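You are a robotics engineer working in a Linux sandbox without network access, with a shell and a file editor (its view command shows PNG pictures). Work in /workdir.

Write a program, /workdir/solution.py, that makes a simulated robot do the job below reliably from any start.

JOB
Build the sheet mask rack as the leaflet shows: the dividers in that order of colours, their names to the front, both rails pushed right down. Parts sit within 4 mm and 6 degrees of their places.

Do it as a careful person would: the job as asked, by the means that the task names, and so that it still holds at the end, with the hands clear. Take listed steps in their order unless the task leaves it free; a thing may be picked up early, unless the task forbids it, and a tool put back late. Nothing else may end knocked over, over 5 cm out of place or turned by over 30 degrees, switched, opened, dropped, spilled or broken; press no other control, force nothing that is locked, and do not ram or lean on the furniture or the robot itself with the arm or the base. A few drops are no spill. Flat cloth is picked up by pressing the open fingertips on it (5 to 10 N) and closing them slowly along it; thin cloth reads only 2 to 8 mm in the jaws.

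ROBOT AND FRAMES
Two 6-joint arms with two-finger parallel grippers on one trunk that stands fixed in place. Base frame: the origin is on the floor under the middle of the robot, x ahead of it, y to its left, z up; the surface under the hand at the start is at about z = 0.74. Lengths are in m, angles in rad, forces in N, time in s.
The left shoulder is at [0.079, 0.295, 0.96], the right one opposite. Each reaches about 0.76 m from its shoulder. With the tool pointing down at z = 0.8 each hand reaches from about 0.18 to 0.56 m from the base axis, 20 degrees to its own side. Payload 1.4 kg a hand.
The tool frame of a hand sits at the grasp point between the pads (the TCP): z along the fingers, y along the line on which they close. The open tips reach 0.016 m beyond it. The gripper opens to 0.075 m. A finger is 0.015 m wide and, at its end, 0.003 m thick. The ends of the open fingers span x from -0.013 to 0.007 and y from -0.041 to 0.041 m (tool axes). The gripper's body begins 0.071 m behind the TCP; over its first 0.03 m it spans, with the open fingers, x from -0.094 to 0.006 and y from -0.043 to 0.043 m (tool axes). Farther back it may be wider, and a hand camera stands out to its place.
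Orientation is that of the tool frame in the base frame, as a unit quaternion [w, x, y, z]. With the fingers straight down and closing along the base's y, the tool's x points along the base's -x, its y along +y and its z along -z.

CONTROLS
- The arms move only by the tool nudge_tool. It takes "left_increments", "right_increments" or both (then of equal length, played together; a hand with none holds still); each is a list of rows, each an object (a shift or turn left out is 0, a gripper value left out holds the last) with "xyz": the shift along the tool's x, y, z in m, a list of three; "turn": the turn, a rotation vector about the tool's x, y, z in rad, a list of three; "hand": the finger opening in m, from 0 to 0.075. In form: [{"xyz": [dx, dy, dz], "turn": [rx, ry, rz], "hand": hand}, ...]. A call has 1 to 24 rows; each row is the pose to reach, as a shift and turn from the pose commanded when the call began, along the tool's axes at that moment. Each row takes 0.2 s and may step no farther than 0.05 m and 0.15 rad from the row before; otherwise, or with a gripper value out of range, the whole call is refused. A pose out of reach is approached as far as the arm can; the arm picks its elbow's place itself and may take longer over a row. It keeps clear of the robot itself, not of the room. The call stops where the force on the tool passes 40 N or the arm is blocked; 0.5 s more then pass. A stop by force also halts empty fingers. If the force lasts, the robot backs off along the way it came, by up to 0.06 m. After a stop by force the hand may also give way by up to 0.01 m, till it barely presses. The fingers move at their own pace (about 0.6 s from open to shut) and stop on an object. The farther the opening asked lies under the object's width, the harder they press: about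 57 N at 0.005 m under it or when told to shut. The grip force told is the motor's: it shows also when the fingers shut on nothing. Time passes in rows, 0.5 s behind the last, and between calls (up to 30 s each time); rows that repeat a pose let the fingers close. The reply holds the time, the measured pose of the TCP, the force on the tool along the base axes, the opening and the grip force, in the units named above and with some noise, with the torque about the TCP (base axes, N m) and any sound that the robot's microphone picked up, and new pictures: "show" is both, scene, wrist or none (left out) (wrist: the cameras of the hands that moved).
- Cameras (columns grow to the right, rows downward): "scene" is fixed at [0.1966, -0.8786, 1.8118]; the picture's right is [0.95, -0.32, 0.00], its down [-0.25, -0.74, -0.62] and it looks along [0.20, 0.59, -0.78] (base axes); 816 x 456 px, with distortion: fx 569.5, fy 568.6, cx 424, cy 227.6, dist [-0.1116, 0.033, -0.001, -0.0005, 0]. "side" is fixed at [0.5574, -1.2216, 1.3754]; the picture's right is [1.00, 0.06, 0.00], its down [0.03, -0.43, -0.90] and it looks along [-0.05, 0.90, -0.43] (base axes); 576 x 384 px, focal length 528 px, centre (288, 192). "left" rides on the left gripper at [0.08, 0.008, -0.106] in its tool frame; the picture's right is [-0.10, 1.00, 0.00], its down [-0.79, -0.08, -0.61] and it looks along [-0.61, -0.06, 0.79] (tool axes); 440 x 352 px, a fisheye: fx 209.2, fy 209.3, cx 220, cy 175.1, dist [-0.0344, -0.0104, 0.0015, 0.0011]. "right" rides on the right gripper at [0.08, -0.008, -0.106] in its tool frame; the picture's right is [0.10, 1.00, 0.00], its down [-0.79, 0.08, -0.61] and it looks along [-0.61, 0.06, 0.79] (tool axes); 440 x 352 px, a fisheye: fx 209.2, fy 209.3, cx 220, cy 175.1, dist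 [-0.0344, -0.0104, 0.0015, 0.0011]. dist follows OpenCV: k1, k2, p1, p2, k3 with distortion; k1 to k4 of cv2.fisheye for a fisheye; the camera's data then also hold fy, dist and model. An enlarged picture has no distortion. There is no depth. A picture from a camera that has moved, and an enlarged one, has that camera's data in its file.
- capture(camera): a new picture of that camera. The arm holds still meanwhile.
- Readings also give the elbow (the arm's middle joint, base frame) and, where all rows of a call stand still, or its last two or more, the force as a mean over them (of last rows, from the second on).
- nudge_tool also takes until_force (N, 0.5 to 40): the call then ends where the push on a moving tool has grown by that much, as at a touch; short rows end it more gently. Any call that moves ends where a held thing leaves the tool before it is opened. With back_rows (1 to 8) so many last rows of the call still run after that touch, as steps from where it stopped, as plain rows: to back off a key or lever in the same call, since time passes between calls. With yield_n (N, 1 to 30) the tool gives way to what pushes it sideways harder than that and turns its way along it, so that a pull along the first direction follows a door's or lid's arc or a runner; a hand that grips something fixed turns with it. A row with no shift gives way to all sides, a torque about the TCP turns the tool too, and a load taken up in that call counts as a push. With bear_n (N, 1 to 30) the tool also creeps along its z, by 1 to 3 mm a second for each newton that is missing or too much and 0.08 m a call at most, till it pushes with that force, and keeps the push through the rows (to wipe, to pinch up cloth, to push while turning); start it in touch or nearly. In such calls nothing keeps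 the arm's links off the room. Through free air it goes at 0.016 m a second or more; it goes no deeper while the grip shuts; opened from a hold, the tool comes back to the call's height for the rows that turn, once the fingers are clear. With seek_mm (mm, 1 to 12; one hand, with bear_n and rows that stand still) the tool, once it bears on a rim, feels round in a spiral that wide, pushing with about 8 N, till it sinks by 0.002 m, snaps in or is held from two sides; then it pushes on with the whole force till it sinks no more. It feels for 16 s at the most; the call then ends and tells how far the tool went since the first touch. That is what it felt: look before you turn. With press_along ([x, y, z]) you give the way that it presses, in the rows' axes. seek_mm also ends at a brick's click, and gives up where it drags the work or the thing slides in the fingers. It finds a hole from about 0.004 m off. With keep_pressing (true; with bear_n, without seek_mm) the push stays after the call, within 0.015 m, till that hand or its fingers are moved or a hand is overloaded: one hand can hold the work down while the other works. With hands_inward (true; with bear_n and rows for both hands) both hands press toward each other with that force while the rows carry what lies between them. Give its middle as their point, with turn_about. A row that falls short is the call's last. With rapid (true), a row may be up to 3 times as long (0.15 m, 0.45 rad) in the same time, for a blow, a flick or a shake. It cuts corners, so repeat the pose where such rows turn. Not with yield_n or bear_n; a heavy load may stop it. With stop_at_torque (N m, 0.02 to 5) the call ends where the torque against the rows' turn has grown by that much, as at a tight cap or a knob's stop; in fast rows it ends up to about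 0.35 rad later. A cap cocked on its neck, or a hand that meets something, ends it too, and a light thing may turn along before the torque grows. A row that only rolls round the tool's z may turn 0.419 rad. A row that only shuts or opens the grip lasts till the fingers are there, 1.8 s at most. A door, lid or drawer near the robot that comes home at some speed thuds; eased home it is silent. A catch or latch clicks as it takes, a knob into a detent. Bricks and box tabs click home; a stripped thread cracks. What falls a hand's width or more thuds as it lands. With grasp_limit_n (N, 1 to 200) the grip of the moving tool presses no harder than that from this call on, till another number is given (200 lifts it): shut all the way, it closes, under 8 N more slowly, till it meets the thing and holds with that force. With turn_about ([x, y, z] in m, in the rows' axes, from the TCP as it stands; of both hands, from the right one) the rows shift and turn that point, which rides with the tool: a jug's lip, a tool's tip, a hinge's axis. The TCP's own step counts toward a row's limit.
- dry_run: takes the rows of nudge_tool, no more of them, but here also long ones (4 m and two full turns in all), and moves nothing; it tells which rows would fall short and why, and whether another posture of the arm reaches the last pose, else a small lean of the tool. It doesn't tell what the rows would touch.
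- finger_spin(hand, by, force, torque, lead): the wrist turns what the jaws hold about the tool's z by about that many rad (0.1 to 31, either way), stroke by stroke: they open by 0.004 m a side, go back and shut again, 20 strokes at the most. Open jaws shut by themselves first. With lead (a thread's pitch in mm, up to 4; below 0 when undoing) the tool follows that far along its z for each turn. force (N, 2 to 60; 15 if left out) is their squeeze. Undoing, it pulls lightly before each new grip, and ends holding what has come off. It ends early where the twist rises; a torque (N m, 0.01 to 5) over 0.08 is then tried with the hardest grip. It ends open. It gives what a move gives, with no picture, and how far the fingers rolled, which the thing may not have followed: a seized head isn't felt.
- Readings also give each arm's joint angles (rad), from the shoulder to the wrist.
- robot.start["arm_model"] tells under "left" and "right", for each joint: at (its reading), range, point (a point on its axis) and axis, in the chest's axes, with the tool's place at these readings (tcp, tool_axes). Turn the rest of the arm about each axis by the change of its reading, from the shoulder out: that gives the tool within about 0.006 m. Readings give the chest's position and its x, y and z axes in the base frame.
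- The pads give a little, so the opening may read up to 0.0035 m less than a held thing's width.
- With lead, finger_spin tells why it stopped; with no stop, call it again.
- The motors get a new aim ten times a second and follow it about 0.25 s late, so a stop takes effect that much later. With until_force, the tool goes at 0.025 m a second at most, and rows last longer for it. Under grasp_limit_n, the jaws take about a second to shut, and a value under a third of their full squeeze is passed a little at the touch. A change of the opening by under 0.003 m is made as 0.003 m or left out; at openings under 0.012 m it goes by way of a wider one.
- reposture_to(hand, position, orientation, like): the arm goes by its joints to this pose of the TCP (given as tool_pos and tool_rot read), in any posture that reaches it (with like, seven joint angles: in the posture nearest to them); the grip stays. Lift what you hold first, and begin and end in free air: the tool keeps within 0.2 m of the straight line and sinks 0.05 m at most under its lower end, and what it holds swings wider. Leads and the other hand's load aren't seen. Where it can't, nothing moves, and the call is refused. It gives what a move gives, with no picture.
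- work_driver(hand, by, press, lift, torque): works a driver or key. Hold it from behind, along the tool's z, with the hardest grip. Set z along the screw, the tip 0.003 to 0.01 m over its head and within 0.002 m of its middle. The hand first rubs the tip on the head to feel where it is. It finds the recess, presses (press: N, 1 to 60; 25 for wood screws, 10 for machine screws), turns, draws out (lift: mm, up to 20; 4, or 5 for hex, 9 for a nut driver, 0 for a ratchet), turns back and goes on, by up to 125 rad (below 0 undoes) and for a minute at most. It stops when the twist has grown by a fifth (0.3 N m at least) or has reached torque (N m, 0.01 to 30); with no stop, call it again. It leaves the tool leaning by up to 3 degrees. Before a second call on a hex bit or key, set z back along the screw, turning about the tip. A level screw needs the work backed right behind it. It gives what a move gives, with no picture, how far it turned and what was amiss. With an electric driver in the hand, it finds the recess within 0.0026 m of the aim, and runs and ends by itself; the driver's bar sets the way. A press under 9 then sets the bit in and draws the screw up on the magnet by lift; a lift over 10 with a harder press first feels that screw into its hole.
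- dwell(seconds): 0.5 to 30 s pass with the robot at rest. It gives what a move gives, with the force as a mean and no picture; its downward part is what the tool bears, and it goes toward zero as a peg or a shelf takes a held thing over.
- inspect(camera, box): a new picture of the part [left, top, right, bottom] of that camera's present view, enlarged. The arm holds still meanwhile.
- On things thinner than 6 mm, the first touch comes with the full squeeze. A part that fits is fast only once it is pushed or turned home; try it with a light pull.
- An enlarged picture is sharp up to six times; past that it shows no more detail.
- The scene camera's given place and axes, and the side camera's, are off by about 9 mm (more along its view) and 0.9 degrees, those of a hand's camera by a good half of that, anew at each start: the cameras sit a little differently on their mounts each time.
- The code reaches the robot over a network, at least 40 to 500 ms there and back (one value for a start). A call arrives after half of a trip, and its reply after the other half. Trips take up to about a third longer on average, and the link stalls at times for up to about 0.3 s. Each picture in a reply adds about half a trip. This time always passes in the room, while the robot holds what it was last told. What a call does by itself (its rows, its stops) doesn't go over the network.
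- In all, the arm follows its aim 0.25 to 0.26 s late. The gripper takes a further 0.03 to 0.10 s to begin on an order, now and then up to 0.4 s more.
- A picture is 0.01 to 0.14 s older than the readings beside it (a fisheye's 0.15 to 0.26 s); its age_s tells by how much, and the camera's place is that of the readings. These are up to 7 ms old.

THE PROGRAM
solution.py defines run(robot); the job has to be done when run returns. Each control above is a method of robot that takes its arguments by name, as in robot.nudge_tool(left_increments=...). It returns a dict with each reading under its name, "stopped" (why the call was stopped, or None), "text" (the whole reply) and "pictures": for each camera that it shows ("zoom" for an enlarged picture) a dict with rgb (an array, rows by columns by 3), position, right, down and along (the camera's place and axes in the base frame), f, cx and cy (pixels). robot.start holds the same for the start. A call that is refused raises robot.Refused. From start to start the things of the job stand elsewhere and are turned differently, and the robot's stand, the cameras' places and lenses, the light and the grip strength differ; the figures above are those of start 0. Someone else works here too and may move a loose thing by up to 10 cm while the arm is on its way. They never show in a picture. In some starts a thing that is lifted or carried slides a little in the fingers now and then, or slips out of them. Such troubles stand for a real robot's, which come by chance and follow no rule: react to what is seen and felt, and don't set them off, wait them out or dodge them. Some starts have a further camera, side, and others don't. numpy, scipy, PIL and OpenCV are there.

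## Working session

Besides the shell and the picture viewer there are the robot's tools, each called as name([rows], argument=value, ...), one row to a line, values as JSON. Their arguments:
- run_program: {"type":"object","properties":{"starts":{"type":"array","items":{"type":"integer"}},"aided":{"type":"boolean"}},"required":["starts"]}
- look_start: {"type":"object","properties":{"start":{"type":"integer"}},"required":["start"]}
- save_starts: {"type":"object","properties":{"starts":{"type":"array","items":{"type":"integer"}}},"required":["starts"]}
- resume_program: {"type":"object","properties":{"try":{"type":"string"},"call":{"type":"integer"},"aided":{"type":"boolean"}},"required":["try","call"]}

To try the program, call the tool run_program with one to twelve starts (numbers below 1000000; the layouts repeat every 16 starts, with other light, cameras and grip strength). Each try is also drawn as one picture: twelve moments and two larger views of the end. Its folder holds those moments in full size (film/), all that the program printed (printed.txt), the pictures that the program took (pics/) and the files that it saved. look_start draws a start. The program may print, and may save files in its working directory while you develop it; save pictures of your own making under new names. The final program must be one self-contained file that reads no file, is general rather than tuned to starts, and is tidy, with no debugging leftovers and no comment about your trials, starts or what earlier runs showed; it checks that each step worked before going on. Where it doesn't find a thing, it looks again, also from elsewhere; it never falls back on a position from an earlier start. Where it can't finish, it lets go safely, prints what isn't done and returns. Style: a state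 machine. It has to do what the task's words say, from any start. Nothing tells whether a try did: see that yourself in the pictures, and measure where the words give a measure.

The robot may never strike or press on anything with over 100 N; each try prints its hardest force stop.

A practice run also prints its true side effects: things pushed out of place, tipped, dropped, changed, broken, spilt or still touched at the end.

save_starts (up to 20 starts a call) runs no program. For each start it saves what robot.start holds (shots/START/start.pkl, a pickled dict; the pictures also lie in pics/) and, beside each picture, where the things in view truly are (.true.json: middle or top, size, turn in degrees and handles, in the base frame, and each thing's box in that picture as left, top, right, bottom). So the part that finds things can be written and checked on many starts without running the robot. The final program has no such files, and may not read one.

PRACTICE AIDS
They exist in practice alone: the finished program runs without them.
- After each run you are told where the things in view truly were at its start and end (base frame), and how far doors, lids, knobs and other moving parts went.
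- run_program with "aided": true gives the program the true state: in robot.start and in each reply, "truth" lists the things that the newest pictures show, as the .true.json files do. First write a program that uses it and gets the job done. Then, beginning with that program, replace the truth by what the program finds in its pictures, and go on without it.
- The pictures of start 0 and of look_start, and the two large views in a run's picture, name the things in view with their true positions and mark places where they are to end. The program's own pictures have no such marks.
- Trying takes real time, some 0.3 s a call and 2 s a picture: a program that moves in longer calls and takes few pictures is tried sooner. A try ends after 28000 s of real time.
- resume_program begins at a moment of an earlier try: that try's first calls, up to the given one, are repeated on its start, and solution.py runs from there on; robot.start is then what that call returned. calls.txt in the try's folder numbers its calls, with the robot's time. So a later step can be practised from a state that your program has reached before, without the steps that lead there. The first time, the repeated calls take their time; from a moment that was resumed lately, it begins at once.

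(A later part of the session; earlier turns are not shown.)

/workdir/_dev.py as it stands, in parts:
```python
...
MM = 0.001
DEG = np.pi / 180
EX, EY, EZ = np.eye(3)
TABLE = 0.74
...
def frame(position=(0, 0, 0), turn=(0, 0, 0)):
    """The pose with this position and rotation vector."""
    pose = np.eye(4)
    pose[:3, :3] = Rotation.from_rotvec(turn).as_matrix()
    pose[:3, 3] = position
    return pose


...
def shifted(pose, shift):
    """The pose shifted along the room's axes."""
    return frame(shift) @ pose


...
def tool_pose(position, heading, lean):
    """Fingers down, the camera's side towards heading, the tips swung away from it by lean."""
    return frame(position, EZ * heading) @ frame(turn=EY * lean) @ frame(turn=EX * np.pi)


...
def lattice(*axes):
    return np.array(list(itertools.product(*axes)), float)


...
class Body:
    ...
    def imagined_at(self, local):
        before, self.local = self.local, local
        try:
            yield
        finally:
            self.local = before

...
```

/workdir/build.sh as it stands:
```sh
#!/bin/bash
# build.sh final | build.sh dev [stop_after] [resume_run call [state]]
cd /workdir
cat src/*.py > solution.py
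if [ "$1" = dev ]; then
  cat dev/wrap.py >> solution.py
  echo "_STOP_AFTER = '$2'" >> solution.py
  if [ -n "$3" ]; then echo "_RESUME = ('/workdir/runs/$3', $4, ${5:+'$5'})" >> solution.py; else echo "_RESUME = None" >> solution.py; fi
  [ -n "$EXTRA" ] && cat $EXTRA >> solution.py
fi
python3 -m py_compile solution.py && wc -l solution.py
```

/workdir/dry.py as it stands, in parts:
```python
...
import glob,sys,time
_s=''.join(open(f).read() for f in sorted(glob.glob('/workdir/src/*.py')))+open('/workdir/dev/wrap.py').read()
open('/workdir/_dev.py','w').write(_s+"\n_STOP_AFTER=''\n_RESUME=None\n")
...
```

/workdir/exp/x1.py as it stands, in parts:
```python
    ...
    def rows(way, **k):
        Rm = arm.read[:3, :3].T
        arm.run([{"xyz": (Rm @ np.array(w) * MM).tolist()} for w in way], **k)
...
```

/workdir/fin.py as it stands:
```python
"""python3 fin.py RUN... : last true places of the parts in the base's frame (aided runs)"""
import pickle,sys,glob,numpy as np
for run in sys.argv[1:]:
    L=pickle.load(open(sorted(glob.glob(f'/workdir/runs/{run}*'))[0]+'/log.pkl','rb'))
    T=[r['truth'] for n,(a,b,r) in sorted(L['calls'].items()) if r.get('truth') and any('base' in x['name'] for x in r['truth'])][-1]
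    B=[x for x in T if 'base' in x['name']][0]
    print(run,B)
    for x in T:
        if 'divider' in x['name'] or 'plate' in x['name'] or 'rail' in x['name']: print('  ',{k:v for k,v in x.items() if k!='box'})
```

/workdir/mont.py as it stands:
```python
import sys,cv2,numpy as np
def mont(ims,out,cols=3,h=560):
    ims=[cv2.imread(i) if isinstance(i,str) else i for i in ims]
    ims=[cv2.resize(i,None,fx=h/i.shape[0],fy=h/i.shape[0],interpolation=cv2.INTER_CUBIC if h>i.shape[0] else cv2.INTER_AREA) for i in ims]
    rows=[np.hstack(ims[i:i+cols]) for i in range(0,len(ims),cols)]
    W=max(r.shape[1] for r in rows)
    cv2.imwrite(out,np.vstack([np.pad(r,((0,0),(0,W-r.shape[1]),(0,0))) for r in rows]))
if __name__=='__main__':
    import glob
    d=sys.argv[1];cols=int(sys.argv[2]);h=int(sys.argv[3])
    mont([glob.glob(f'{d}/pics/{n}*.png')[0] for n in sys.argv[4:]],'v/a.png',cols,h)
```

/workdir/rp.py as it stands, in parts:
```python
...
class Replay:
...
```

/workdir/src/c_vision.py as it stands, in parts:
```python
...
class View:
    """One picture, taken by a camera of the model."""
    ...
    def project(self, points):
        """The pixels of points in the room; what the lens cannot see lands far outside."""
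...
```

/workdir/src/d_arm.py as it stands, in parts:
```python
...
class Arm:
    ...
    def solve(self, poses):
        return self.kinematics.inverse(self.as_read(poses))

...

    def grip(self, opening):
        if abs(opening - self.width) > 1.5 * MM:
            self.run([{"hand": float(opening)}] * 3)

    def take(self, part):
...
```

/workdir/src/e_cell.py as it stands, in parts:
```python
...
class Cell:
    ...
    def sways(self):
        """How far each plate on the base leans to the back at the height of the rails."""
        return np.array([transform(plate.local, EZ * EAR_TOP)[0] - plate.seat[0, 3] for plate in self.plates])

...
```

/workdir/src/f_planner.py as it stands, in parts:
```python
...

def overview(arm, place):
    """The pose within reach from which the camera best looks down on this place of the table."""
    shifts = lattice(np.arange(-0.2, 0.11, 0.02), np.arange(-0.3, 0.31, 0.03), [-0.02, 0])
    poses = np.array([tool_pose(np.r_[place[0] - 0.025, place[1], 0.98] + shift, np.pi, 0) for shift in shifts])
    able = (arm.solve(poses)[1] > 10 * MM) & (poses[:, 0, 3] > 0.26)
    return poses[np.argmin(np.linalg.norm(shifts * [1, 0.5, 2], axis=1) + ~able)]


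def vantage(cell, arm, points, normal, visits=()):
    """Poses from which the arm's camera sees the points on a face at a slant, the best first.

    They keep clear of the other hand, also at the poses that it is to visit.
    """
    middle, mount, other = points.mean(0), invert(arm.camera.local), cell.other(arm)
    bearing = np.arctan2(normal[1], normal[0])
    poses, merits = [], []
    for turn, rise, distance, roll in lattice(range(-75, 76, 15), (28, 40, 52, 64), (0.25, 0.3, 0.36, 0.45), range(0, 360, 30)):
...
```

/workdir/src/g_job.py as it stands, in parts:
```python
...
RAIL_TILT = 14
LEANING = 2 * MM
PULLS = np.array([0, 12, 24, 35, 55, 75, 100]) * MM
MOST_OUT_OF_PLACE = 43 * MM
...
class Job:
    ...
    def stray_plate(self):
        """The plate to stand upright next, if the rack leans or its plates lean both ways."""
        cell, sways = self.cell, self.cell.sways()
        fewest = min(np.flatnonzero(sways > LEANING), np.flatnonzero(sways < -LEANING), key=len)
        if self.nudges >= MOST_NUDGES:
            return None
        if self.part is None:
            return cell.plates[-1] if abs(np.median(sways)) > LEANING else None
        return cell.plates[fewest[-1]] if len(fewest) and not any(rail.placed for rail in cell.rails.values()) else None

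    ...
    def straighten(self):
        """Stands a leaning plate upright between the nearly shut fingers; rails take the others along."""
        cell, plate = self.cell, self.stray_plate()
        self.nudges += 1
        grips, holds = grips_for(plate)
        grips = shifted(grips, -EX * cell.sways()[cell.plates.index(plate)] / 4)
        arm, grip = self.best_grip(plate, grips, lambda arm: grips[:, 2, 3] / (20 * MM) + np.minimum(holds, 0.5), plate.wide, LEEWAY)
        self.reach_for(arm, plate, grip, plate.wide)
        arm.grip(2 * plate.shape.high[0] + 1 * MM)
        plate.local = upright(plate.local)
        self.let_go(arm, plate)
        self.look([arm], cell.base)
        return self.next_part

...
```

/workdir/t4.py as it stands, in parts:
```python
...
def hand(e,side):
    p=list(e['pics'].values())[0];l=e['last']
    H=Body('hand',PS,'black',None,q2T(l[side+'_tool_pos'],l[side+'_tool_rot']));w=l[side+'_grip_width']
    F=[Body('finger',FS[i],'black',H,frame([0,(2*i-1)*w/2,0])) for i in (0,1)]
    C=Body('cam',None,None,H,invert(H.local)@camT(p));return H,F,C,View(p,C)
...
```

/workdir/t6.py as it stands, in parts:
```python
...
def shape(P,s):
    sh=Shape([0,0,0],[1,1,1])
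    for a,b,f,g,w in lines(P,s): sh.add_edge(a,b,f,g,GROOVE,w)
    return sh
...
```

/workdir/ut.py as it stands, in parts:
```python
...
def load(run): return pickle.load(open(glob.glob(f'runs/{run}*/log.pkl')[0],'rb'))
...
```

View /workdir/v/b.png

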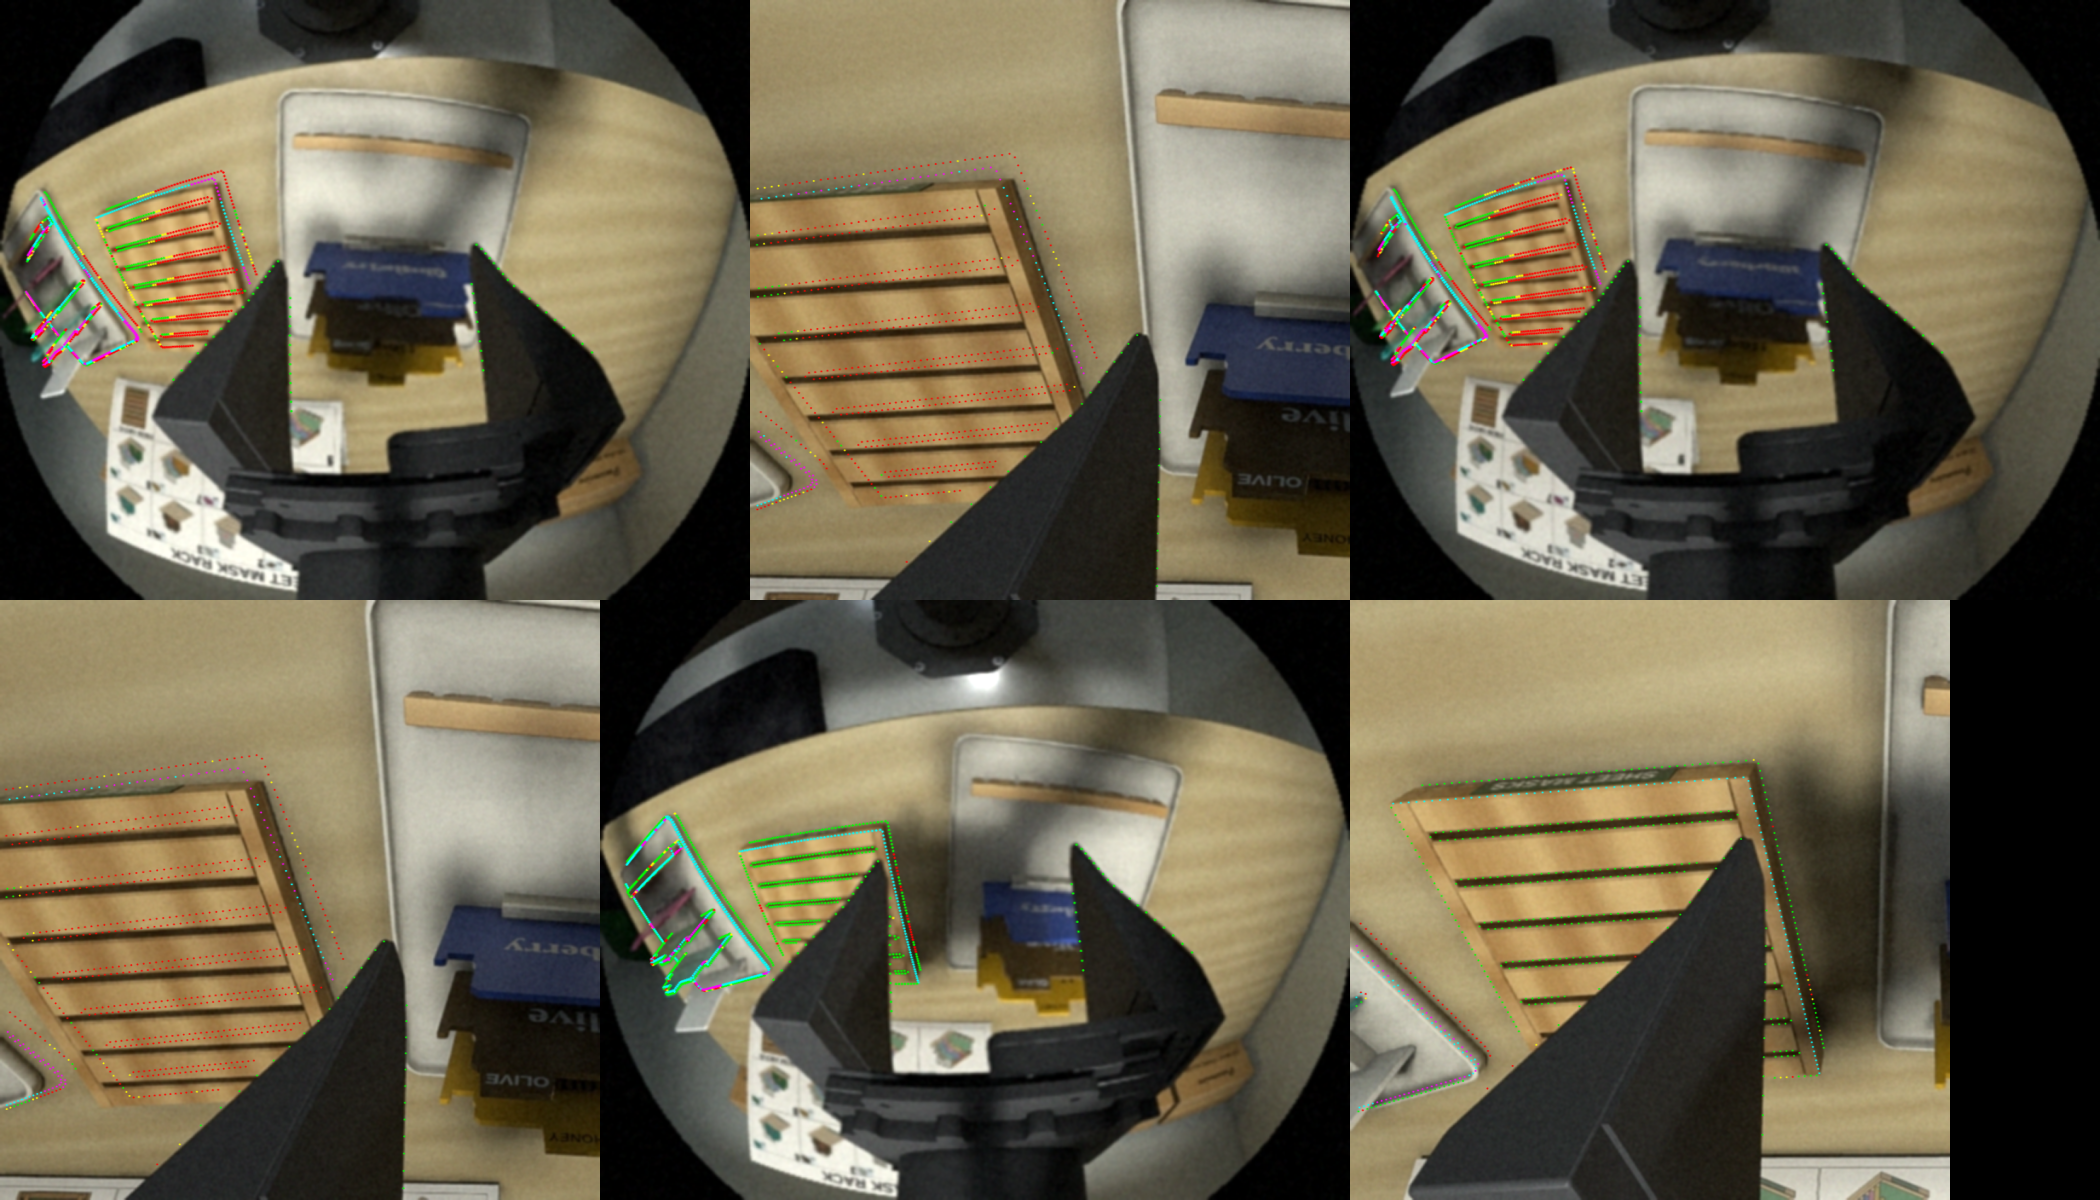

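```bash
cd /workdir; python3 - <<'EOF'
s=open('src/f_planner.py').read()
a=s.index('def overview(');b=s.index('def vantage(')
s=s[:a]+'''def overview(arm, place):
    """The pose within reach from which the camera best looks down on this place of the table."""
    trials = lattice(range(-160, 81, 20), range(-120, 121, 30), range(-30, 31, 10), (0, -10, -20))
    poses = np.array([frame([*place, TABLE] + np.array([x, y, 0]) * MM, np.array([roll, pitch, 0]) * DEG)
                      @ tool_pose([-0.025, 0, 0.24], np.pi, 0) for x, y, roll, pitch in trials])
    poses[:, 2, 3] = np.maximum(poses[:, 2, 3], 0.965)
    able = (arm.solve(poses)[1] > 10 * MM) & (poses[:, 0, 3] > 0.26)
    return poses[np.argmin(np.linalg.norm(trials * [1, 1, 1.5, 2], axis=1) + 1000 * ~able)]


'''+s[b:]
open('src/f_planner.py','w').write(s)
EOF
cat > t23.py <<'EOF'
import rp
from rp import *
R=Replay('018_start7');c=R.cell
for side,places in(('left',[(.42,-.13),(.47,-.2),(.5,-.1),(.42,.16),(.5,.1)]),('right',[(.42,-.13),(.5,-.05),(.42,-.4),(.48,-.48)])):
    for p in places:
        t=time.time();o=overview(c.arms[side],np.array(p));cam=o@c.arms[side].camera.local
        with c.arms[side].hand.imagined_at(o):
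            px=View(c.arms[side].lens,c.arms[side].camera).project(np.array([[*p,TABLE]])+lattice([-.12,.12],[-.1,.1],[0]))
        print(side,p,o[:3,3],np.degrees(np.arcsin(o[:2,2])),px.min(0).round(),px.max(0).round(),'%.2fs'%(time.time()-t))
EOF
OMP_NUM_THREADS=1 python3 t23.py; tail -22 runs/018_start2/trace.txt | cut -c1-250;  tail -22 runs/018_start5/trace.txt | cut -c1-250; python3 fin.py 018_start2 018_start5 018_start15 018_start1
```

```text
left (0.42, -0.13) [ 0.35 -0.09  0.97] [ 9.95 -9.95] [152.  31.] [282. 153.] 0.12s
left (0.47, -0.2) [ 0.4  -0.09  0.96] [  9.8  -19.89] [146.  30.] [263. 154.] 0.13s
left (0.5, -0.1) [ 0.43 -0.02  0.96] [  9.8  -19.89] [159.  31.] [281. 156.] 0.12s
left (0.42, 0.16) [0.39 0.16 0.98] [0. 0.] [153.  30.] [277. 162.] 0.12s
left (0.5, 0.1) [0.43 0.1  0.97] [10.  0.] [149.  30.] [281. 156.] 0.12s
right (0.42, -0.13) [ 0.39 -0.17  0.98] [ 0. 10.] [162.  29.] [284. 159.] 0.12s
right (0.5, -0.05) [ 0.43 -0.09  0.97] [9.95 9.95] [159.  31.] [288. 153.] 0.12s
right (0.42, -0.4) [ 0.39 -0.4   0.98] [0. 0.] [164.  29.] [288. 162.] 0.12s
right (0.48, -0.48) [ 0.41 -0.48  0.97] [10.  0.] [160.  30.] [291. 156.] 0.12s
      454 look ok base 0.9/0.1 Rhand 0.9/0.1 [r 635 0.92] sway -4.6 -4.7 -4.7 -4.7 -4.8 -4.9 -4.2
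454 t931 cpu222 NEXT_PART  right 
454 t931 cpu222 TIDY_UP  right 
454 t931 cpu222 STRAIGHTEN  right 
      457 look ok base 0.5/0.0 Rhand 1.7/0.1 [r 721 0.92] sway -3.0 -3.2 -3.3 -3.3 -3.3 -3.4 -2.8
      459 look ok base 0.9/0.1 Rhand 0.5/0.1 [r 704 0.91] sway -2.8 -3.0 -3.1 -3.1 -3.1 -3.2 -2.6
      461 look ok base 0.6/0.0 Rhand 0.4/0.2 [r 624 0.89] sway -2.9 -3.3 -3.4 -3.4 -3.4 -3.5 -2.9
      467 look ok base 2.7/0.3 Rhand 1.0/0.1 [r 672 0.92] sway 3.7 3.5 3.5 3.5 3.4 3.4 2.2
467 t958 cpu236 NEXT_PART  right 
467 t958 cpu236 TIDY_UP  right 
467 t958 cpu236 STRAIGHTEN  right 
      470 look ok base 0.0/0.1 Rhand 0.4/0.2 [r 719 0.93] sway 3.7 3.6 3.6 3.5 3.5 3.4 2.3
      472 look ok base 1.1/0.1 Rhand 0.6/0.2 [r 691 0.93] sway 3.5 3.3 3.3 3.3 3.3 3.2 2.1
      474 look ok base 0.6/0.0 Rhand 0.5/0.2 [r 603 0.94] sway 3.6 3.3 3.3 3.3 3.2 3.1 1.9
      480 look ok base 3.5/0.3 Rhand 1.3/0.4 [r 706 0.90] sway -1.0 -1.1 -1.2 -1.2 -1.2 -1.3 -0.4
480 t987 cpu248 NEXT_PART  right 
480 t987 cpu248 TIDY_UP  right 
480 t987 cpu248 LOOK_OVER  right 
      485 look ok base 2.8/0.1 Lhand 2.1/0.4 [l 816 0.92] sway -2.0 -2.0 -2.0 -2.0 -2.1 -2.2 -1.2
      489 look ok base 1.7/0.0 Rhand 2.4/0.2 [r 816 0.94] sway -2.1 -2.3 -1.9 -1.9 -1.9 -1.8 -0.7
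489 t1018 cpu256 FINISH  right 
The rack is built.
      429 look ok base 2.5/0.1 Rhand 2.3/0.3 [r 697 0.86] sway -2.3 -2.4 -2.5 -2.5 -2.4 -2.5 -1.8
429 t940 cpu220 NEXT_PART  right 
429 t940 cpu220 TIDY_UP  right 
429 t940 cpu220 STRAIGHTEN  right 
      432 look ok base 2.2/0.1 Rhand 1.9/0.1 [r 703 0.87] sway -2.7 -2.7 -2.9 -2.9 -2.8 -2.9 -2.1
      434 look ok base 1.3/0.2 Rhand 1.3/0.3 [r 701 0.87] sway -1.9 -2.0 -2.2 -2.2 -2.1 -2.2 -1.5
      436 look ok base 0.3/0.1 Rhand 0.1/0.2 [r 623 0.85] sway -1.8 -2.0 -2.3 -2.3 -2.2 -2.4 -1.7
      442 look ok base 2.1/0.0 Rhand 0.7/0.3 [r 655 0.90] sway 4.1 4.0 4.0 4.0 3.9 3.9 2.8
442 t970 cpu234 NEXT_PART  right 
442 t970 cpu234 TIDY_UP  right 
442 t970 cpu234 STRAIGHTEN  right 
      445 look ok base 0.2/0.1 Rhand 0.1/0.1 [r 706 0.90] sway 4.1 4.1 4.0 3.9 3.9 3.8 2.9
      447 look ok base 1.4/0.3 Rhand 0.7/0.3 [r 670 0.90] sway 4.1 3.9 3.8 3.8 3.7 3.7 2.7
      449 look ok base 0.2/0.0 Rhand 0.2/0.2 [r 554 0.89] sway 4.1 3.9 3.7 3.7 3.6 3.5 2.5
      455 look ok base 2.3/0.0 Rhand 3.3/0.3 [r 701 0.86] sway -1.9 -1.7 -1.8 -1.9 -1.7 -1.8 -1.0
455 t998 cpu246 NEXT_PART  right 
455 t998 cpu246 TIDY_UP  right 
455 t998 cpu246 LOOK_OVER  right 
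      460 look ok base 4.6/0.5 Lhand 4.4/0.6 [l 812 0.89] sway -2.2 -2.1 -2.1 -2.2 -2.1 -2.2 -1.4
      464 look ok base 2.2/0.1 Rhand 2.4/0.9 [r 717 0.94] sway -2.7 -2.2 -2.0 -2.0 -1.8 -1.8 -0.9
464 t1030 cpu254 FINISH  right 
The rack is built.
018_start2 {'name': 'grooved base', 'centre': [0.436, -0.173, 0.751], 'size': [0.18, 0.208, 0.023], 'yaw': -90.0, 'tilt': 0, 'foot_top_z': [0.74, 0.763]}
   {'name': 'back plate', 'centre': [0.517, -0.174, 0.814], 'size': [0.158, 0.004, 0.135], 'yaw': -90.0, 'tilt': 2, 'foot_top_z': [0.747, 0.882]}
   {'name': 'olive divider', 'centre': [0.49, -0.174, 0.804], 'size': [0.158, 0.004, 0.115], 'yaw': -90.0, 'tilt': 2, 'foot_top_z': [0.747, 0.862]}
   {'name': 'cucumber divider', 'centre': [0.462, -0.174, 0.804], 'size': [0.158, 0.004, 0.115], 'yaw': -90.0, 'tilt': 2, 'foot_top_z': [0.747, 0.862]}
   {'name': 'blueberry divider', 'centre': [0.434, -0.173, 0.804], 'size': [0.158, 0.004, 0.115], 'yaw': -90.0, 'tilt': 2, 'foot_top_z': [0.747, 0.862]}
   {'name': 'pomegranate divider', 'centre': [0.406, -0.173, 0.798], 'size': [0.158, 0.004, 0.103], 'yaw': -90.0, 'tilt': 2, 'foot_top_z': [0.747, 0.85]}
   {'name': 'honey divider', 'centre': [0.378, -0.173, 0.798], 'size': [0.158, 0.004, 0.103], 'yaw': -90.0, 'tilt': 2, 'foot_top_z': [0.747, 0.85]}
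   {'name': 'aloe divider', 'centre': [0.351, -0.173, 0.799], 'size': [0.158, 0.004, 0.103], 'yaw': -90.0, 'tilt': 1, 'foot_top_z': [0.747, 0.85]}
   {'name': 'notched rail', 'centre': [0.434, -0.107, 0.81], 'size': [0.012, 0.194, 0.023], 'yaw': -90.0, 'tilt': 0, 'foot_top_z': [0.798, 0.821]}
   {'name': 'notched rail', 'centre': [0.434, -0.24, 0.81], 'size': [0.012, 0.194, 0.023], 'yaw': 90.0, 'tilt': 0, 'foot_top_z': [0.798, 0.821]}
018_start5 {'name': 'grooved base', 'centre': [0.436, -0.168, 0.751], 'size': [0.18, 0.208, 0.023], 'yaw': -89.0, 'tilt': 0, 'foot_top_z': [0.74, 0.763]}
   {'name': 'back plate', 'centre': [0.518, -0.167, 0.814], 'size': [0.158, 0.004, 0.135], 'yaw': -89.0, 'tilt': 2, 'foot_top_z': [0.747, 0.882]}
   {'name': 'olive divider', 'centre': [0.49, -0.168, 0.804], 'size': [0.158, 0.004, 0.115], 'yaw': -89.0, 'tilt': 2, 'foot_top_z': [0.747, 0.862]}
   {'name': 'cucumber divider', 'centre': [0.462, -0.168, 0.804], 'size': [0.158, 0.004, 0.115], 'yaw': -89.0, 'tilt': 2, 'foot_top_z': [0.747, 0.862]}
   {'name': 'blueberry divider', 'centre': [0.434, -0.168, 0.804], 'size': [0.158, 0.004, 0.115], 'yaw': -89.0, 'tilt': 2, 'foot_top_z': [0.747, 0.862]}
   {'name': 'pomegranate divider', 'centre': [0.406, -0.168, 0.798], 'size': [0.158, 0.004, 0.103], 'yaw': -89.0, 'tilt': 2, 'foot_top_z': [0.747, 0.85]}
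   {'name': 'honey divider', 'centre': [0.378, -0.169, 0.798], 'size': [0.158, 0.004, 0.103], 'yaw': -89.0, 'tilt': 2, 'foot_top_z': [0.747, 0.85]}
   {'name': 'aloe divider', 'centre': [0.351, -0.169, 0.799], 'size': [0.158, 0.004, 0.103], 'yaw': -89.0, 'tilt': 1, 'foot_top_z': [0.747, 0.85]}
   {'name': 'notched rail', 'centre': [0.434, -0.102, 0.81], 'size': [0.012, 0.194, 0.023], 'yaw': 91.0, 'tilt': 0, 'foot_top_z': [0.798, 0.821]}
   {'name': 'notched rail', 'centre': [0.435, -0.235, 0.81], 'size': [0.012, 0.194, 0.023], 'yaw': 91.0, 'tilt': 0, 'foot_top_z': [0.798, 0.821]}
018_start15 {'name': 'grooved base', 'centre': [0.477, -0.166, 0.751], 'size': [0.18, 0.208, 0.023], 'yaw': -98.0, 'tilt': 0, 'foot_top_z': [0.74, 0.763]}
   {'name': 'back plate', 'centre': [0.561, -0.176, 0.814], 'size': [0.158, 0.004, 0.135], 'yaw': -98.0, 'tilt': 0, 'foot_top_z': [0.747, 0.882]}
   {'name': 'olive divider', 'centre': [0.533, -0.172, 0.804], 'size': [0.158, 0.004, 0.115], 'yaw': -98.0, 'tilt': 0, 'foot_top_z': [0.747, 0.862]}
   {'name': 'cucumber divider', 'centre': [0.505, -0.169, 0.804], 'size': [0.158, 0.004, 0.115], 'yaw': -98.0, 'tilt': 0, 'foot_top_z': [0.747, 0.862]}
   {'name': 'blueberry divider', 'centre': [0.478, -0.165, 0.804], 'size': [0.158, 0.004, 0.115], 'yaw': -98.0, 'tilt': 0, 'foot_top_z': [0.747, 0.862]}
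   {'name': 'pomegranate divider', 'centre': [0.45, -0.161, 0.798], 'size': [0.158, 0.004, 0.103], 'yaw': -98.0, 'tilt': 0, 'foot_top_z': [0.747, 0.85]}
   {'name': 'honey divider', 'centre': [0.422, -0.158, 0.798], 'size': [0.158, 0.004, 0.103], 'yaw': -98.0, 'tilt': 0, 'foot_top_z': [0.747, 0.85]}
   {'name': 'aloe divider', 'centre': [0.394, -0.154, 0.798], 'size': [0.158, 0.004, 0.103], 'yaw': -98.0, 'tilt': 1, 'foot_top_z': [0.747, 0.85]}
   {'name': 'notched rail', 'centre': [0.486, -0.099, 0.81], 'size': [0.012, 0.194, 0.023], 'yaw': -98.0, 'tilt': 0, 'foot_top_z': [0.798, 0.821]}
   {'name': 'notched rail', 'centre': [0.469, -0.231, 0.81], 'size': [0.012, 0.194, 0.023], 'yaw': 83.0, 'tilt': 0, 'foot_top_z': [0.798, 0.821]}
018_start1 {'name': 'grooved base', 'centre': [0.42, -0.173, 0.751], 'size': [0.18, 0.208, 0.023], 'yaw': -102.0, 'tilt': 0, 'foot_top_z': [0.74, 0.763]}
   {'name': 'back plate', 'centre': [0.502, -0.19, 0.814], 'size': [0.158, 0.004, 0.135], 'yaw': -102.0, 'tilt': 0, 'foot_top_z': [0.747, 0.882]}
   {'name': 'olive divider', 'centre': [0.475, -0.185, 0.804], 'size': [0.158, 0.004, 0.115], 'yaw': -102.0, 'tilt': 0, 'foot_top_z': [0.747, 0.862]}
   {'name': 'cucumber divider', 'centre': [0.448, -0.179, 0.804], 'size': [0.158, 0.004, 0.115], 'yaw': -102.0, 'tilt': 0, 'foot_top_z': [0.747, 0.862]}
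   {'name': 'blueberry divider', 'centre': [0.42, -0.174, 0.804], 'size': [0.158, 0.004, 0.115], 'yaw': -102.0, 'tilt': 0, 'foot_top_z': [0.747, 0.862]}
   {'name': 'pomegranate divider', 'centre': [0.393, -0.168, 0.798], 'size': [0.158, 0.004, 0.103], 'yaw': -102.0, 'tilt': 0, 'foot_top_z': [0.747, 0.85]}
   {'name': 'honey divider', 'centre': [0.365, -0.162, 0.798], 'size': [0.158, 0.004, 0.103], 'yaw': -102.0, 'tilt': 0, 'foot_top_z': [0.747, 0.85]}
   {'name': 'aloe divider', 'centre': [0.338, -0.157, 0.798], 'size': [0.158, 0.004, 0.103], 'yaw': -102.0, 'tilt': 0, 'foot_top_z': [0.747, 0.85]}
   {'name': 'notched rail', 'centre': [0.433, -0.109, 0.809], 'size': [0.012, 0.194, 0.023], 'yaw': -102.0, 'tilt': 0, 'foot_top_z': [0.798, 0.821]}
   {'name': 'notched rail', 'centre': [0.407, -0.239, 0.809], 'size': [0.012, 0.194, 0.023], 'yaw': 78.0, 'tilt': 0, 'foot_top_z': [0.798, 0.821]}
```

```bash
cd /workdir; cat > t24.py <<'EOF'
import pickle,glob,sys,numpy as np
for run,lo in (('018_start2',430),('018_start5',410),('018_start15',420),('018_start1',400)):
    log=pickle.load(open(glob.glob(f'runs/{run}')[0]+'/log.pkl','rb'));last=None
    st={s[0]:s[1] for s in log['snaps'] if not s[1].startswith('cell')}
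    for n,(name,kw,r) in sorted(log['calls'].items()):
        if n<lo: continue
        T={t['name']:t for t in r.get('truth') or []}
        if name=='inspect' and 'grooved base' in T and 'back plate' in T:
            b=T['grooved base'];a=np.radians(b['yaw']+90);ex=np.array([np.cos(a),np.sin(a),0])
            s=' '.join('%+.1f/%d'%((np.subtract(T[k]['centre'],b['centre'])@ex)*1e3-x,T[k]['tilt']) if k in T else '-' for k,x in(('back plate',84),('cucumber divider',28),('honey divider',-56),('aloe divider',-84)))
            if s!=last: print(run[4:],n,'t%.0f'%r['t'],s)
            last=s
        if st.get(n) in('straighten','look_over','press'): print('   ',n,st[n])
EOF
python3 t24.py; grep -h -A6 STRAIGHTEN runs/018_start{1,15}/trace.txt runs/017_start6/trace.txt | grep -i "sway\|straighten" | sed 's/look ok.*sway//' | cut -c1-70
```

```text
424 t898 cpu204 STRAIGHTEN  right 
      428  5.3 5.3 5.2 5.2 5.2 5.1 4.7
      430  5.0 5.1 5.0 4.9 4.9 4.9 4.8
      432  5.5 5.1 5.1 5.1 5.0 4.9 4.8
      439  -2.8 -2.7 -2.9 -3.1 -2.9 -2.9 -2.6
439 t935 cpu217 STRAIGHTEN  right 
      442  -3.9 -3.7 -3.8 -4.0 -3.8 -3.9 -3.5
      444  -2.6 -2.5 -2.7 -2.9 -2.7 -2.8 -2.5
      446  -2.9 -2.9 -3.0 -3.1 -3.0 -3.1 -2.8
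      452  3.9 3.3 3.2 3.2 3.1 3.1 1.8
452 t966 cpu231 STRAIGHTEN  right 
      455  3.1 3.1 3.0 3.0 3.0 2.9 1.6
      457  3.3 3.0 2.9 2.9 2.9 2.8 1.6
      459  3.6 3.1 2.9 3.0 2.9 2.8 1.6
      466  1.1 0.8 0.7 0.7 0.6 0.6 0.5
450 t898 cpu214 STRAIGHTEN  right 
      454  5.3 5.3 5.1 5.0 5.1 5.0 4.9
      456  4.9 5.0 5.0 4.9 4.8 4.8 4.8
      458  5.9 5.1 5.1 5.1 5.0 4.9 4.9
      465  -4.5 -4.2 -4.2 -4.1 -4.1 -4.2 -3.8
465 t933 cpu227 STRAIGHTEN  right 
      468  -2.5 -2.4 -2.5 -2.4 -2.3 -2.3 -2.0
      470  -3.9 -4.1 -4.1 -4.0 -4.0 -4.1 -3.7
      472  -3.8 -4.0 -4.1 -3.9 -4.0 -4.0 -3.7
      479  5.0 5.0 5.0 4.9 4.9 4.7 4.0
479 t962 cpu240 STRAIGHTEN  right 
      482  4.9 4.9 4.8 4.8 4.7 4.6 3.9
      484  6.0 5.1 4.9 4.9 4.9 4.7 3.9
      486  5.8 5.3 5.1 5.1 5.0 4.9 4.1
      492  -4.2 -3.8 -4.0 -4.0 -3.8 -3.9 -3.3
492 t990 cpu253 STRAIGHTEN  right 
      495  -2.2 -2.1 -2.3 -2.4 -2.0 -2.1 -1.6
      497  -1.6 -1.9 -2.2 -2.2 -1.9 -2.1 -1.5
      499  -0.6 -1.4 -1.7 -1.8 -1.4 -1.7 -1.2
      505  -1.2 -1.3 -1.4 -1.5 -1.7 -1.7 -2.5
630 t1206 cpu205 STRAIGHTEN  right 
      634  4.1 3.9 4.3 4.6 4.3 4.3 4.2
      636  5.0 4.6 4.7 5.1 4.7 4.6 4.4
      638  4.2 4.6 4.8 5.1 4.6 4.5 4.4
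      645  2.2 1.8 2.0 2.1 2.0 1.9 1.7
645 t1232 cpu210 STRAIGHTEN  right 
      648  0.9 0.7 0.7 0.8 0.6 0.6 0.5
      650  0.8 0.4 0.5 0.6 0.4 0.4 0.4
      652  0.9 1.1 0.9 0.9 0.6 0.6 0.7
      659  1.1 0.4 0.3 0.4 0.1 0.0 -0.5Traceback (most recent call last):
  File "/workdir/t24.py", line 11, in <module>
    if s!=last: print(run[4:],n,'t%.0f'%r['t'],s)
                                        ~^^^^^
KeyError: 't'
```

```bash
cd /workdir; sed -i "s/'t%.0f'%r\['t'\],//" t24.py; python3 t24.py | awk '{printf "%s | ", $0} NR%2==0{print ""}'; python3 - <<'EOF'
import pickle,numpy as np
log=pickle.load(open('/workdir/runs/018_start2/log.pkl','rb'))
for n in range(462,467):
    name,kw,r=log['calls'][n];rows=kw.get('right_increments')
    print(n,name,len(rows or []),rows and {k:np.round(v,4) for k,v in rows[-1].items()},r.get('right_tool_pos'),r.get('right_grip_width'),r.get('right_finger_force'),r.get('right_force'))
EOF
```

```text
start2 431 -1.0/0 -1.0/0 -1.0/0 -1.0/0 | start2 441 +4.0/4 +3.0/4 +2.0/4 +2.0/4 | 
    441 straighten | start2 454 -4.0/4 -3.0/4 -3.0/4 -3.0/3 | 
    454 straighten | start2 467 +2.0/3 +2.0/2 +2.0/2 +1.0/1 | 
    467 straighten | start2 480 -3.0/2 -2.0/2 -2.0/2 -1.0/1 | 
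    480 look_over | start5 410 +0.0/0 -0.0/0 -0.0/0 -0.0/0 | 
start5 416 +4.0/4 +3.0/4 +3.0/4 +3.0/4 |     416 straighten | 
start5 429 -3.0/3 -2.0/3 -2.0/3 -2.0/2 |     429 straighten | 
start5 442 +3.0/3 +3.0/3 +2.0/3 +2.0/2 |     442 straighten | 
start5 455 -2.0/2 -2.0/2 -2.0/2 -1.0/1 |     455 look_over | 
start15 421 +3.7/3 +3.1/3 +2.4/3 +3.2/3 | start15 432 -0.4/0 +0.1/0 +0.4/0 +0.1/0 | 
    435 press | start15 450 +3.7/4 +3.1/4 +3.4/4 +3.1/4 | 
    450 straighten | start15 465 -2.4/3 -2.0/3 -1.7/2 -1.8/2 | 
    465 straighten | start15 479 +3.7/4 +3.1/4 +3.4/4 +2.1/3 | 
    479 straighten | start15 492 -2.4/3 -2.0/3 -1.7/2 -0.9/2 | 
    492 straighten | start15 505 +0.6/0 +0.1/0 +0.4/0 +0.1/1 | 
    505 look_over | start1 400 +3.7/3 +2.6/3 +1.9/3 +2.2/3 | 
start1 406 -0.5/0 -0.6/0 -0.1/0 +0.3/0 |     409 press | 
start1 414 -0.3/0 -0.3/0 -0.1/0 +0.5/0 | start1 424 +3.9/4 +3.8/4 +3.1/4 +3.4/4 | 
    424 straighten | start1 439 -3.2/3 -2.3/3 -2.0/3 -1.7/2 | 
    439 straighten | start1 452 +2.9/2 +1.8/2 +2.1/2 +1.4/1 | 
    452 straighten | start1 466 -0.3/0 +0.6/0 -0.1/0 +0.5/0 | 
    466 look_over | 462 nudge_tool 5 {'xyz': array([ 0.0006, -0.0003,  0.0007]), 'turn': array([-0.0029,  0.0013, -0.001 ])} [0.353, -0.1456, 0.8389] 0.026 0.1 [-0.1, -0.1, 0.8]
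463 nudge_tool 6 {'xyz': array([ 0.0001, -0.0004,  0.0118]), 'turn': array([-0.0027,  0.0009, -0.0011])} [0.3527, -0.148, 0.8281] 0.026 0.0 [0.6, -0.4, 0.1]
464 nudge_tool 3 {'hand': np.float64(0.005)} [0.3526, -0.1487, 0.8278] 0.006 0.1 [-1.0, 0.4, -0.6]
465 nudge_tool 3 {'hand': np.float64(0.017)} [0.3531, -0.1482, 0.8278] 0.0169 0.0 [-0.2, 0.0, 0.5]
466 nudge_tool 6 {'xyz': array([-0.0014,  0.003 , -0.0449]), 'turn': array([-0.0005,  0.0015,  0.0004])} [0.3548, -0.137, 0.8696] 0.0169 0.1 [0.5, -0.4, -0.5]
```

```bash
cd /workdir; cat > ed.py <<'EOF'
def sub(f,a,b,n=1):
    f='/workdir/src/'+{'a':'a_geometry','b':'b_shapes','c':'c_vision','d':'d_arm','e':'e_cell','f':'f_planner','g':'g_job'}[f]+'.py'
    s=open(f).read(); assert s.count(a)>=1,(f,a); assert n!=1 or s.count(a)==1,('many',a); open(f,'w').write(s.replace(a,b))
def between(f,a,b,new):
    f='/workdir/src/'+{'a':'a_geometry','b':'b_shapes','c':'c_vision','d':'d_arm','e':'e_cell','f':'f_planner','g':'g_job'}[f]+'.py'
    s=open(f).read(); i=s.index(a); j=s.index(b,i); open(f,'w').write(s[:i]+new+s[j:])
EOF
python3 - <<'EOF'
from ed import *
sub('d','''    def grip(self, opening):
        if abs(opening - self.width) > 1.5 * MM:
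            self.run([{"hand": float(opening)}] * 3)
''','''    def grip(self, opening, force=200):
        if abs(opening - self.width) > 1.5 * MM:
            self.run([{"hand": float(opening)}] * 3, grasp_limit_n=force)
''')
sub('g','''        """Stands a leaning plate upright between the nearly shut fingers; rails take the others along."""''',
'''        """Stands a leaning plate upright with a slow, light pinch; rails take the others along."""''')
sub('g','''        grips = shifted(grips, -EX * cell.sways()[cell.plates.index(plate)] / 4)
''','')
sub('g','''        arm.grip(2 * plate.shape.high[0] + 1 * MM)
''','''        arm.grip(0, force=3)
''')
sub('g','''LEANING = 2 * MM
''','''LEANING, NEARLY_UPRIGHT = 2 * MM, 1.5 * MM
''')
sub('g','''            return cell.plates[-1] if abs(np.median(sways)) > LEANING else None''','''            return cell.plates[-1] if abs(np.median(sways)) > NEARLY_UPRIGHT else None''')
EOF
./build.sh dev "" 018_start2 441
```

```text
2192 solution.py
```

resume_program(try="018_start2", call=441, aided=true)

```text
start 2: the program ran to its end; ended at 963 s after 23 calls; force stops 0; side effects: none; picture: runs/019_start2/film.png
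truly, at the start (base frame, m): grooved base middle [0.473, -0.174, 0.751], turned -91.0 degrees; back plate middle [0.587, -0.414, 0.811], turned -83.0 degrees; olive divider middle [0.506, 0.09, 0.801], turned -91.0 degrees; cucumber divider middle [0.536, -0.42, 0.801], turned -83.0 degrees; blueberry divider middle [0.461, 0.091, 0.801], turned -91.0 degrees; pomegranate divider middle [0.449, -0.43, 0.795], turned -83.0 degrees; honey divider middle [0.553, 0.089, 0.795], turned -91.0 degrees; aloe divider middle [0.494, -0.425, 0.795], turned -83.0 degrees; notched rail middle [0.356, 0.094, 0.755], turned -1.0 degrees; notched rail middle [0.388, -0.438, 0.755], turned 7.0 degrees; left file tray middle [0.448, 0.092, 0.75], turned -91.0 degrees; right file tray middle [0.479, -0.427, 0.75], turned -83.0 degrees
truly, at the end (base frame, m): grooved base middle [0.436, -0.173, 0.751], turned -90.0 degrees; back plate middle [0.52, -0.174, 0.814], turned -90.0 degrees; olive divider middle [0.491, -0.174, 0.804], turned -90.0 degrees; cucumber divider middle [0.463, -0.174, 0.804], turned -90.0 degrees; blueberry divider middle [0.435, -0.173, 0.804], turned -90.0 degrees; pomegranate divider middle [0.407, -0.173, 0.798], turned -90.0 degrees; honey divider middle [0.379, -0.173, 0.798], turned -90.0 degrees; aloe divider middle [0.352, -0.173, 0.798], turned -90.0 degrees; notched rail middle [0.436, -0.107, 0.809], turned -90.0 degrees; notched rail middle [0.436, -0.24, 0.809], turned 90.0 degrees; right file tray middle [0.48, -0.427, 0.75], turned -83.0 degrees; left file tray middle [0.448, 0.092, 0.75], turned -91.0 degrees
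truly, parts that move: pink gift box right back ear turns from 90 (shut) to 0 (open) degrees: 0 at the start, 0 to 0 on the way, 0 at the end; pink gift box right lid wing turns from 90 (shut) to 0 (open) degrees: 0 at the start, 0 to 0 on the way, 0 at the end; pink gift box lid flap turns from 90 (shut) to 0 (open) degrees: 0 at the start, 0 to 0 on the way, 0 at the end; pink gift box lid turns from 90 (shut) to 0 (open) degrees: 0 at the start, 0 to 0 on the way, 0 at the end; pink gift box right front ear turns from 90 (shut) to 0 (open) degrees: -0 at the start, -0 to -0 on the way, -0 at the end; pink gift box right side turns from 90 (shut) to 0 (open) degrees: 0 at the start, 0 to 0 on the way, 0 at the end
The rack is built.
```

```bash
cd /workdir; cut -c1-200 runs/019_start2/trace.txt; python3 fin.py 019_start2 | cut -c1-150 | head -9
```

```text
441 t898 cpu2 NEXT_PART right rail right 
441 t898 cpu2 TIDY_UP  right 
441 t898 cpu2 STRAIGHTEN  right 
      444 look ok base 1.3/0.0 Rhand 2.3/0.3 [r 765 0.92] sway 5.1 5.0 5.0 5.1 4.9 4.9 4.7
      446 look ok base 1.1/0.1 Rhand 0.9/0.2 [r 699 0.92] sway 5.3 5.2 5.1 5.2 5.1 5.0 4.8
      448 look ok base 1.0/0.3 Rhand 0.7/0.2 [r 613 0.93] sway 5.1 5.0 5.0 5.1 4.9 4.8 4.7
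      454 look ok base 1.3/0.1 Rhand 1.0/0.2 [r 698 0.90] sway 1.1 0.7 0.7 0.7 0.6 0.5 0.5
454 t927 cpu14 NEXT_PART  right 
454 t927 cpu14 TIDY_UP  right 
454 t927 cpu14 LOOK_OVER  right 
      459 look ok base 2.6/0.4 Lhand 2.3/0.4 [l 820 0.92] sway 0.7 0.4 0.3 0.3 0.3 0.0 0.1
      463 look ok base 0.5/0.1 Rhand 1.8/0.3 [r 810 0.95] sway 0.5 -0.1 0.2 0.2 0.2 0.2 0.3
463 t957 cpu20 FINISH  right 
The rack is built.
019_start2 {'name': 'grooved base', 'centre': [0.436, -0.173, 0.751], 'size': [0.18, 0.208, 0.023], 'yaw': -90.0, 'tilt': 0, 'foot_top_z': [0.74, 0.76
   {'name': 'back plate', 'centre': [0.52, -0.174, 0.814], 'size': [0.158, 0.004, 0.135], 'yaw': -90.0, 'tilt': 0, 'foot_top_z': [0.747, 0.882]}
   {'name': 'olive divider', 'centre': [0.491, -0.174, 0.804], 'size': [0.158, 0.004, 0.115], 'yaw': -90.0, 'tilt': 0, 'foot_top_z': [0.747, 0.862]}
   {'name': 'cucumber divider', 'centre': [0.463, -0.174, 0.804], 'size': [0.158, 0.004, 0.115], 'yaw': -90.0, 'tilt': 0, 'foot_top_z': [0.747, 0.862]
   {'name': 'blueberry divider', 'centre': [0.435, -0.173, 0.804], 'size': [0.158, 0.004, 0.115], 'yaw': -90.0, 'tilt': 0, 'foot_top_z': [0.747, 0.862
   {'name': 'pomegranate divider', 'centre': [0.407, -0.173, 0.798], 'size': [0.158, 0.004, 0.103], 'yaw': -90.0, 'tilt': 0, 'foot_top_z': [0.747, 0.8
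   {'name': 'honey divider', 'centre': [0.379, -0.173, 0.798], 'size': [0.158, 0.004, 0.103], 'yaw': -90.0, 'tilt': 0, 'foot_top_z': [0.747, 0.85]}
   {'name': 'aloe divider', 'centre': [0.352, -0.173, 0.798], 'size': [0.158, 0.004, 0.103], 'yaw': -90.0, 'tilt': 0, 'foot_top_z': [0.747, 0.85]}
   {'name': 'notched rail', 'centre': [0.436, -0.107, 0.809], 'size': [0.012, 0.194, 0.023], 'yaw': -90.0, 'tilt': 0, 'foot_top_z': [0.798, 0.821]}
```

```bash
cd /workdir; ./build.sh dev; cat > summ.sh <<'EOF'
#!/bin/bash
# summ.sh RUN : oddities of each start's trace
for d in runs/$1*; do echo "== $d $(tail -2 $d/trace.txt | tr '\n' ' ' | cut -c1-90)"; grep -v "^ *[0-9]* t[0-9]* cpu\| ok\|take_stock -\|STOP stopped in row [0-9]* ([a-z]* hand): the force on the tool changed\|rack is built" $d/trace.txt | cut -c1-150 | head -${2:-14}; grep -c "" /dev/null >/dev/null; grep -o "DRAW_NEARER.*\|PUT_BACK.*\|STRAIGHTEN\|HAND_OVER\|SEARCH.*" $d/trace.txt | sed 's/ *$//' | sort | uniq -c | tr -s ' ' | tr '\n' ';'; echo; done
EOF
chmod +x summ.sh
```

```text
2192 solution.py
```

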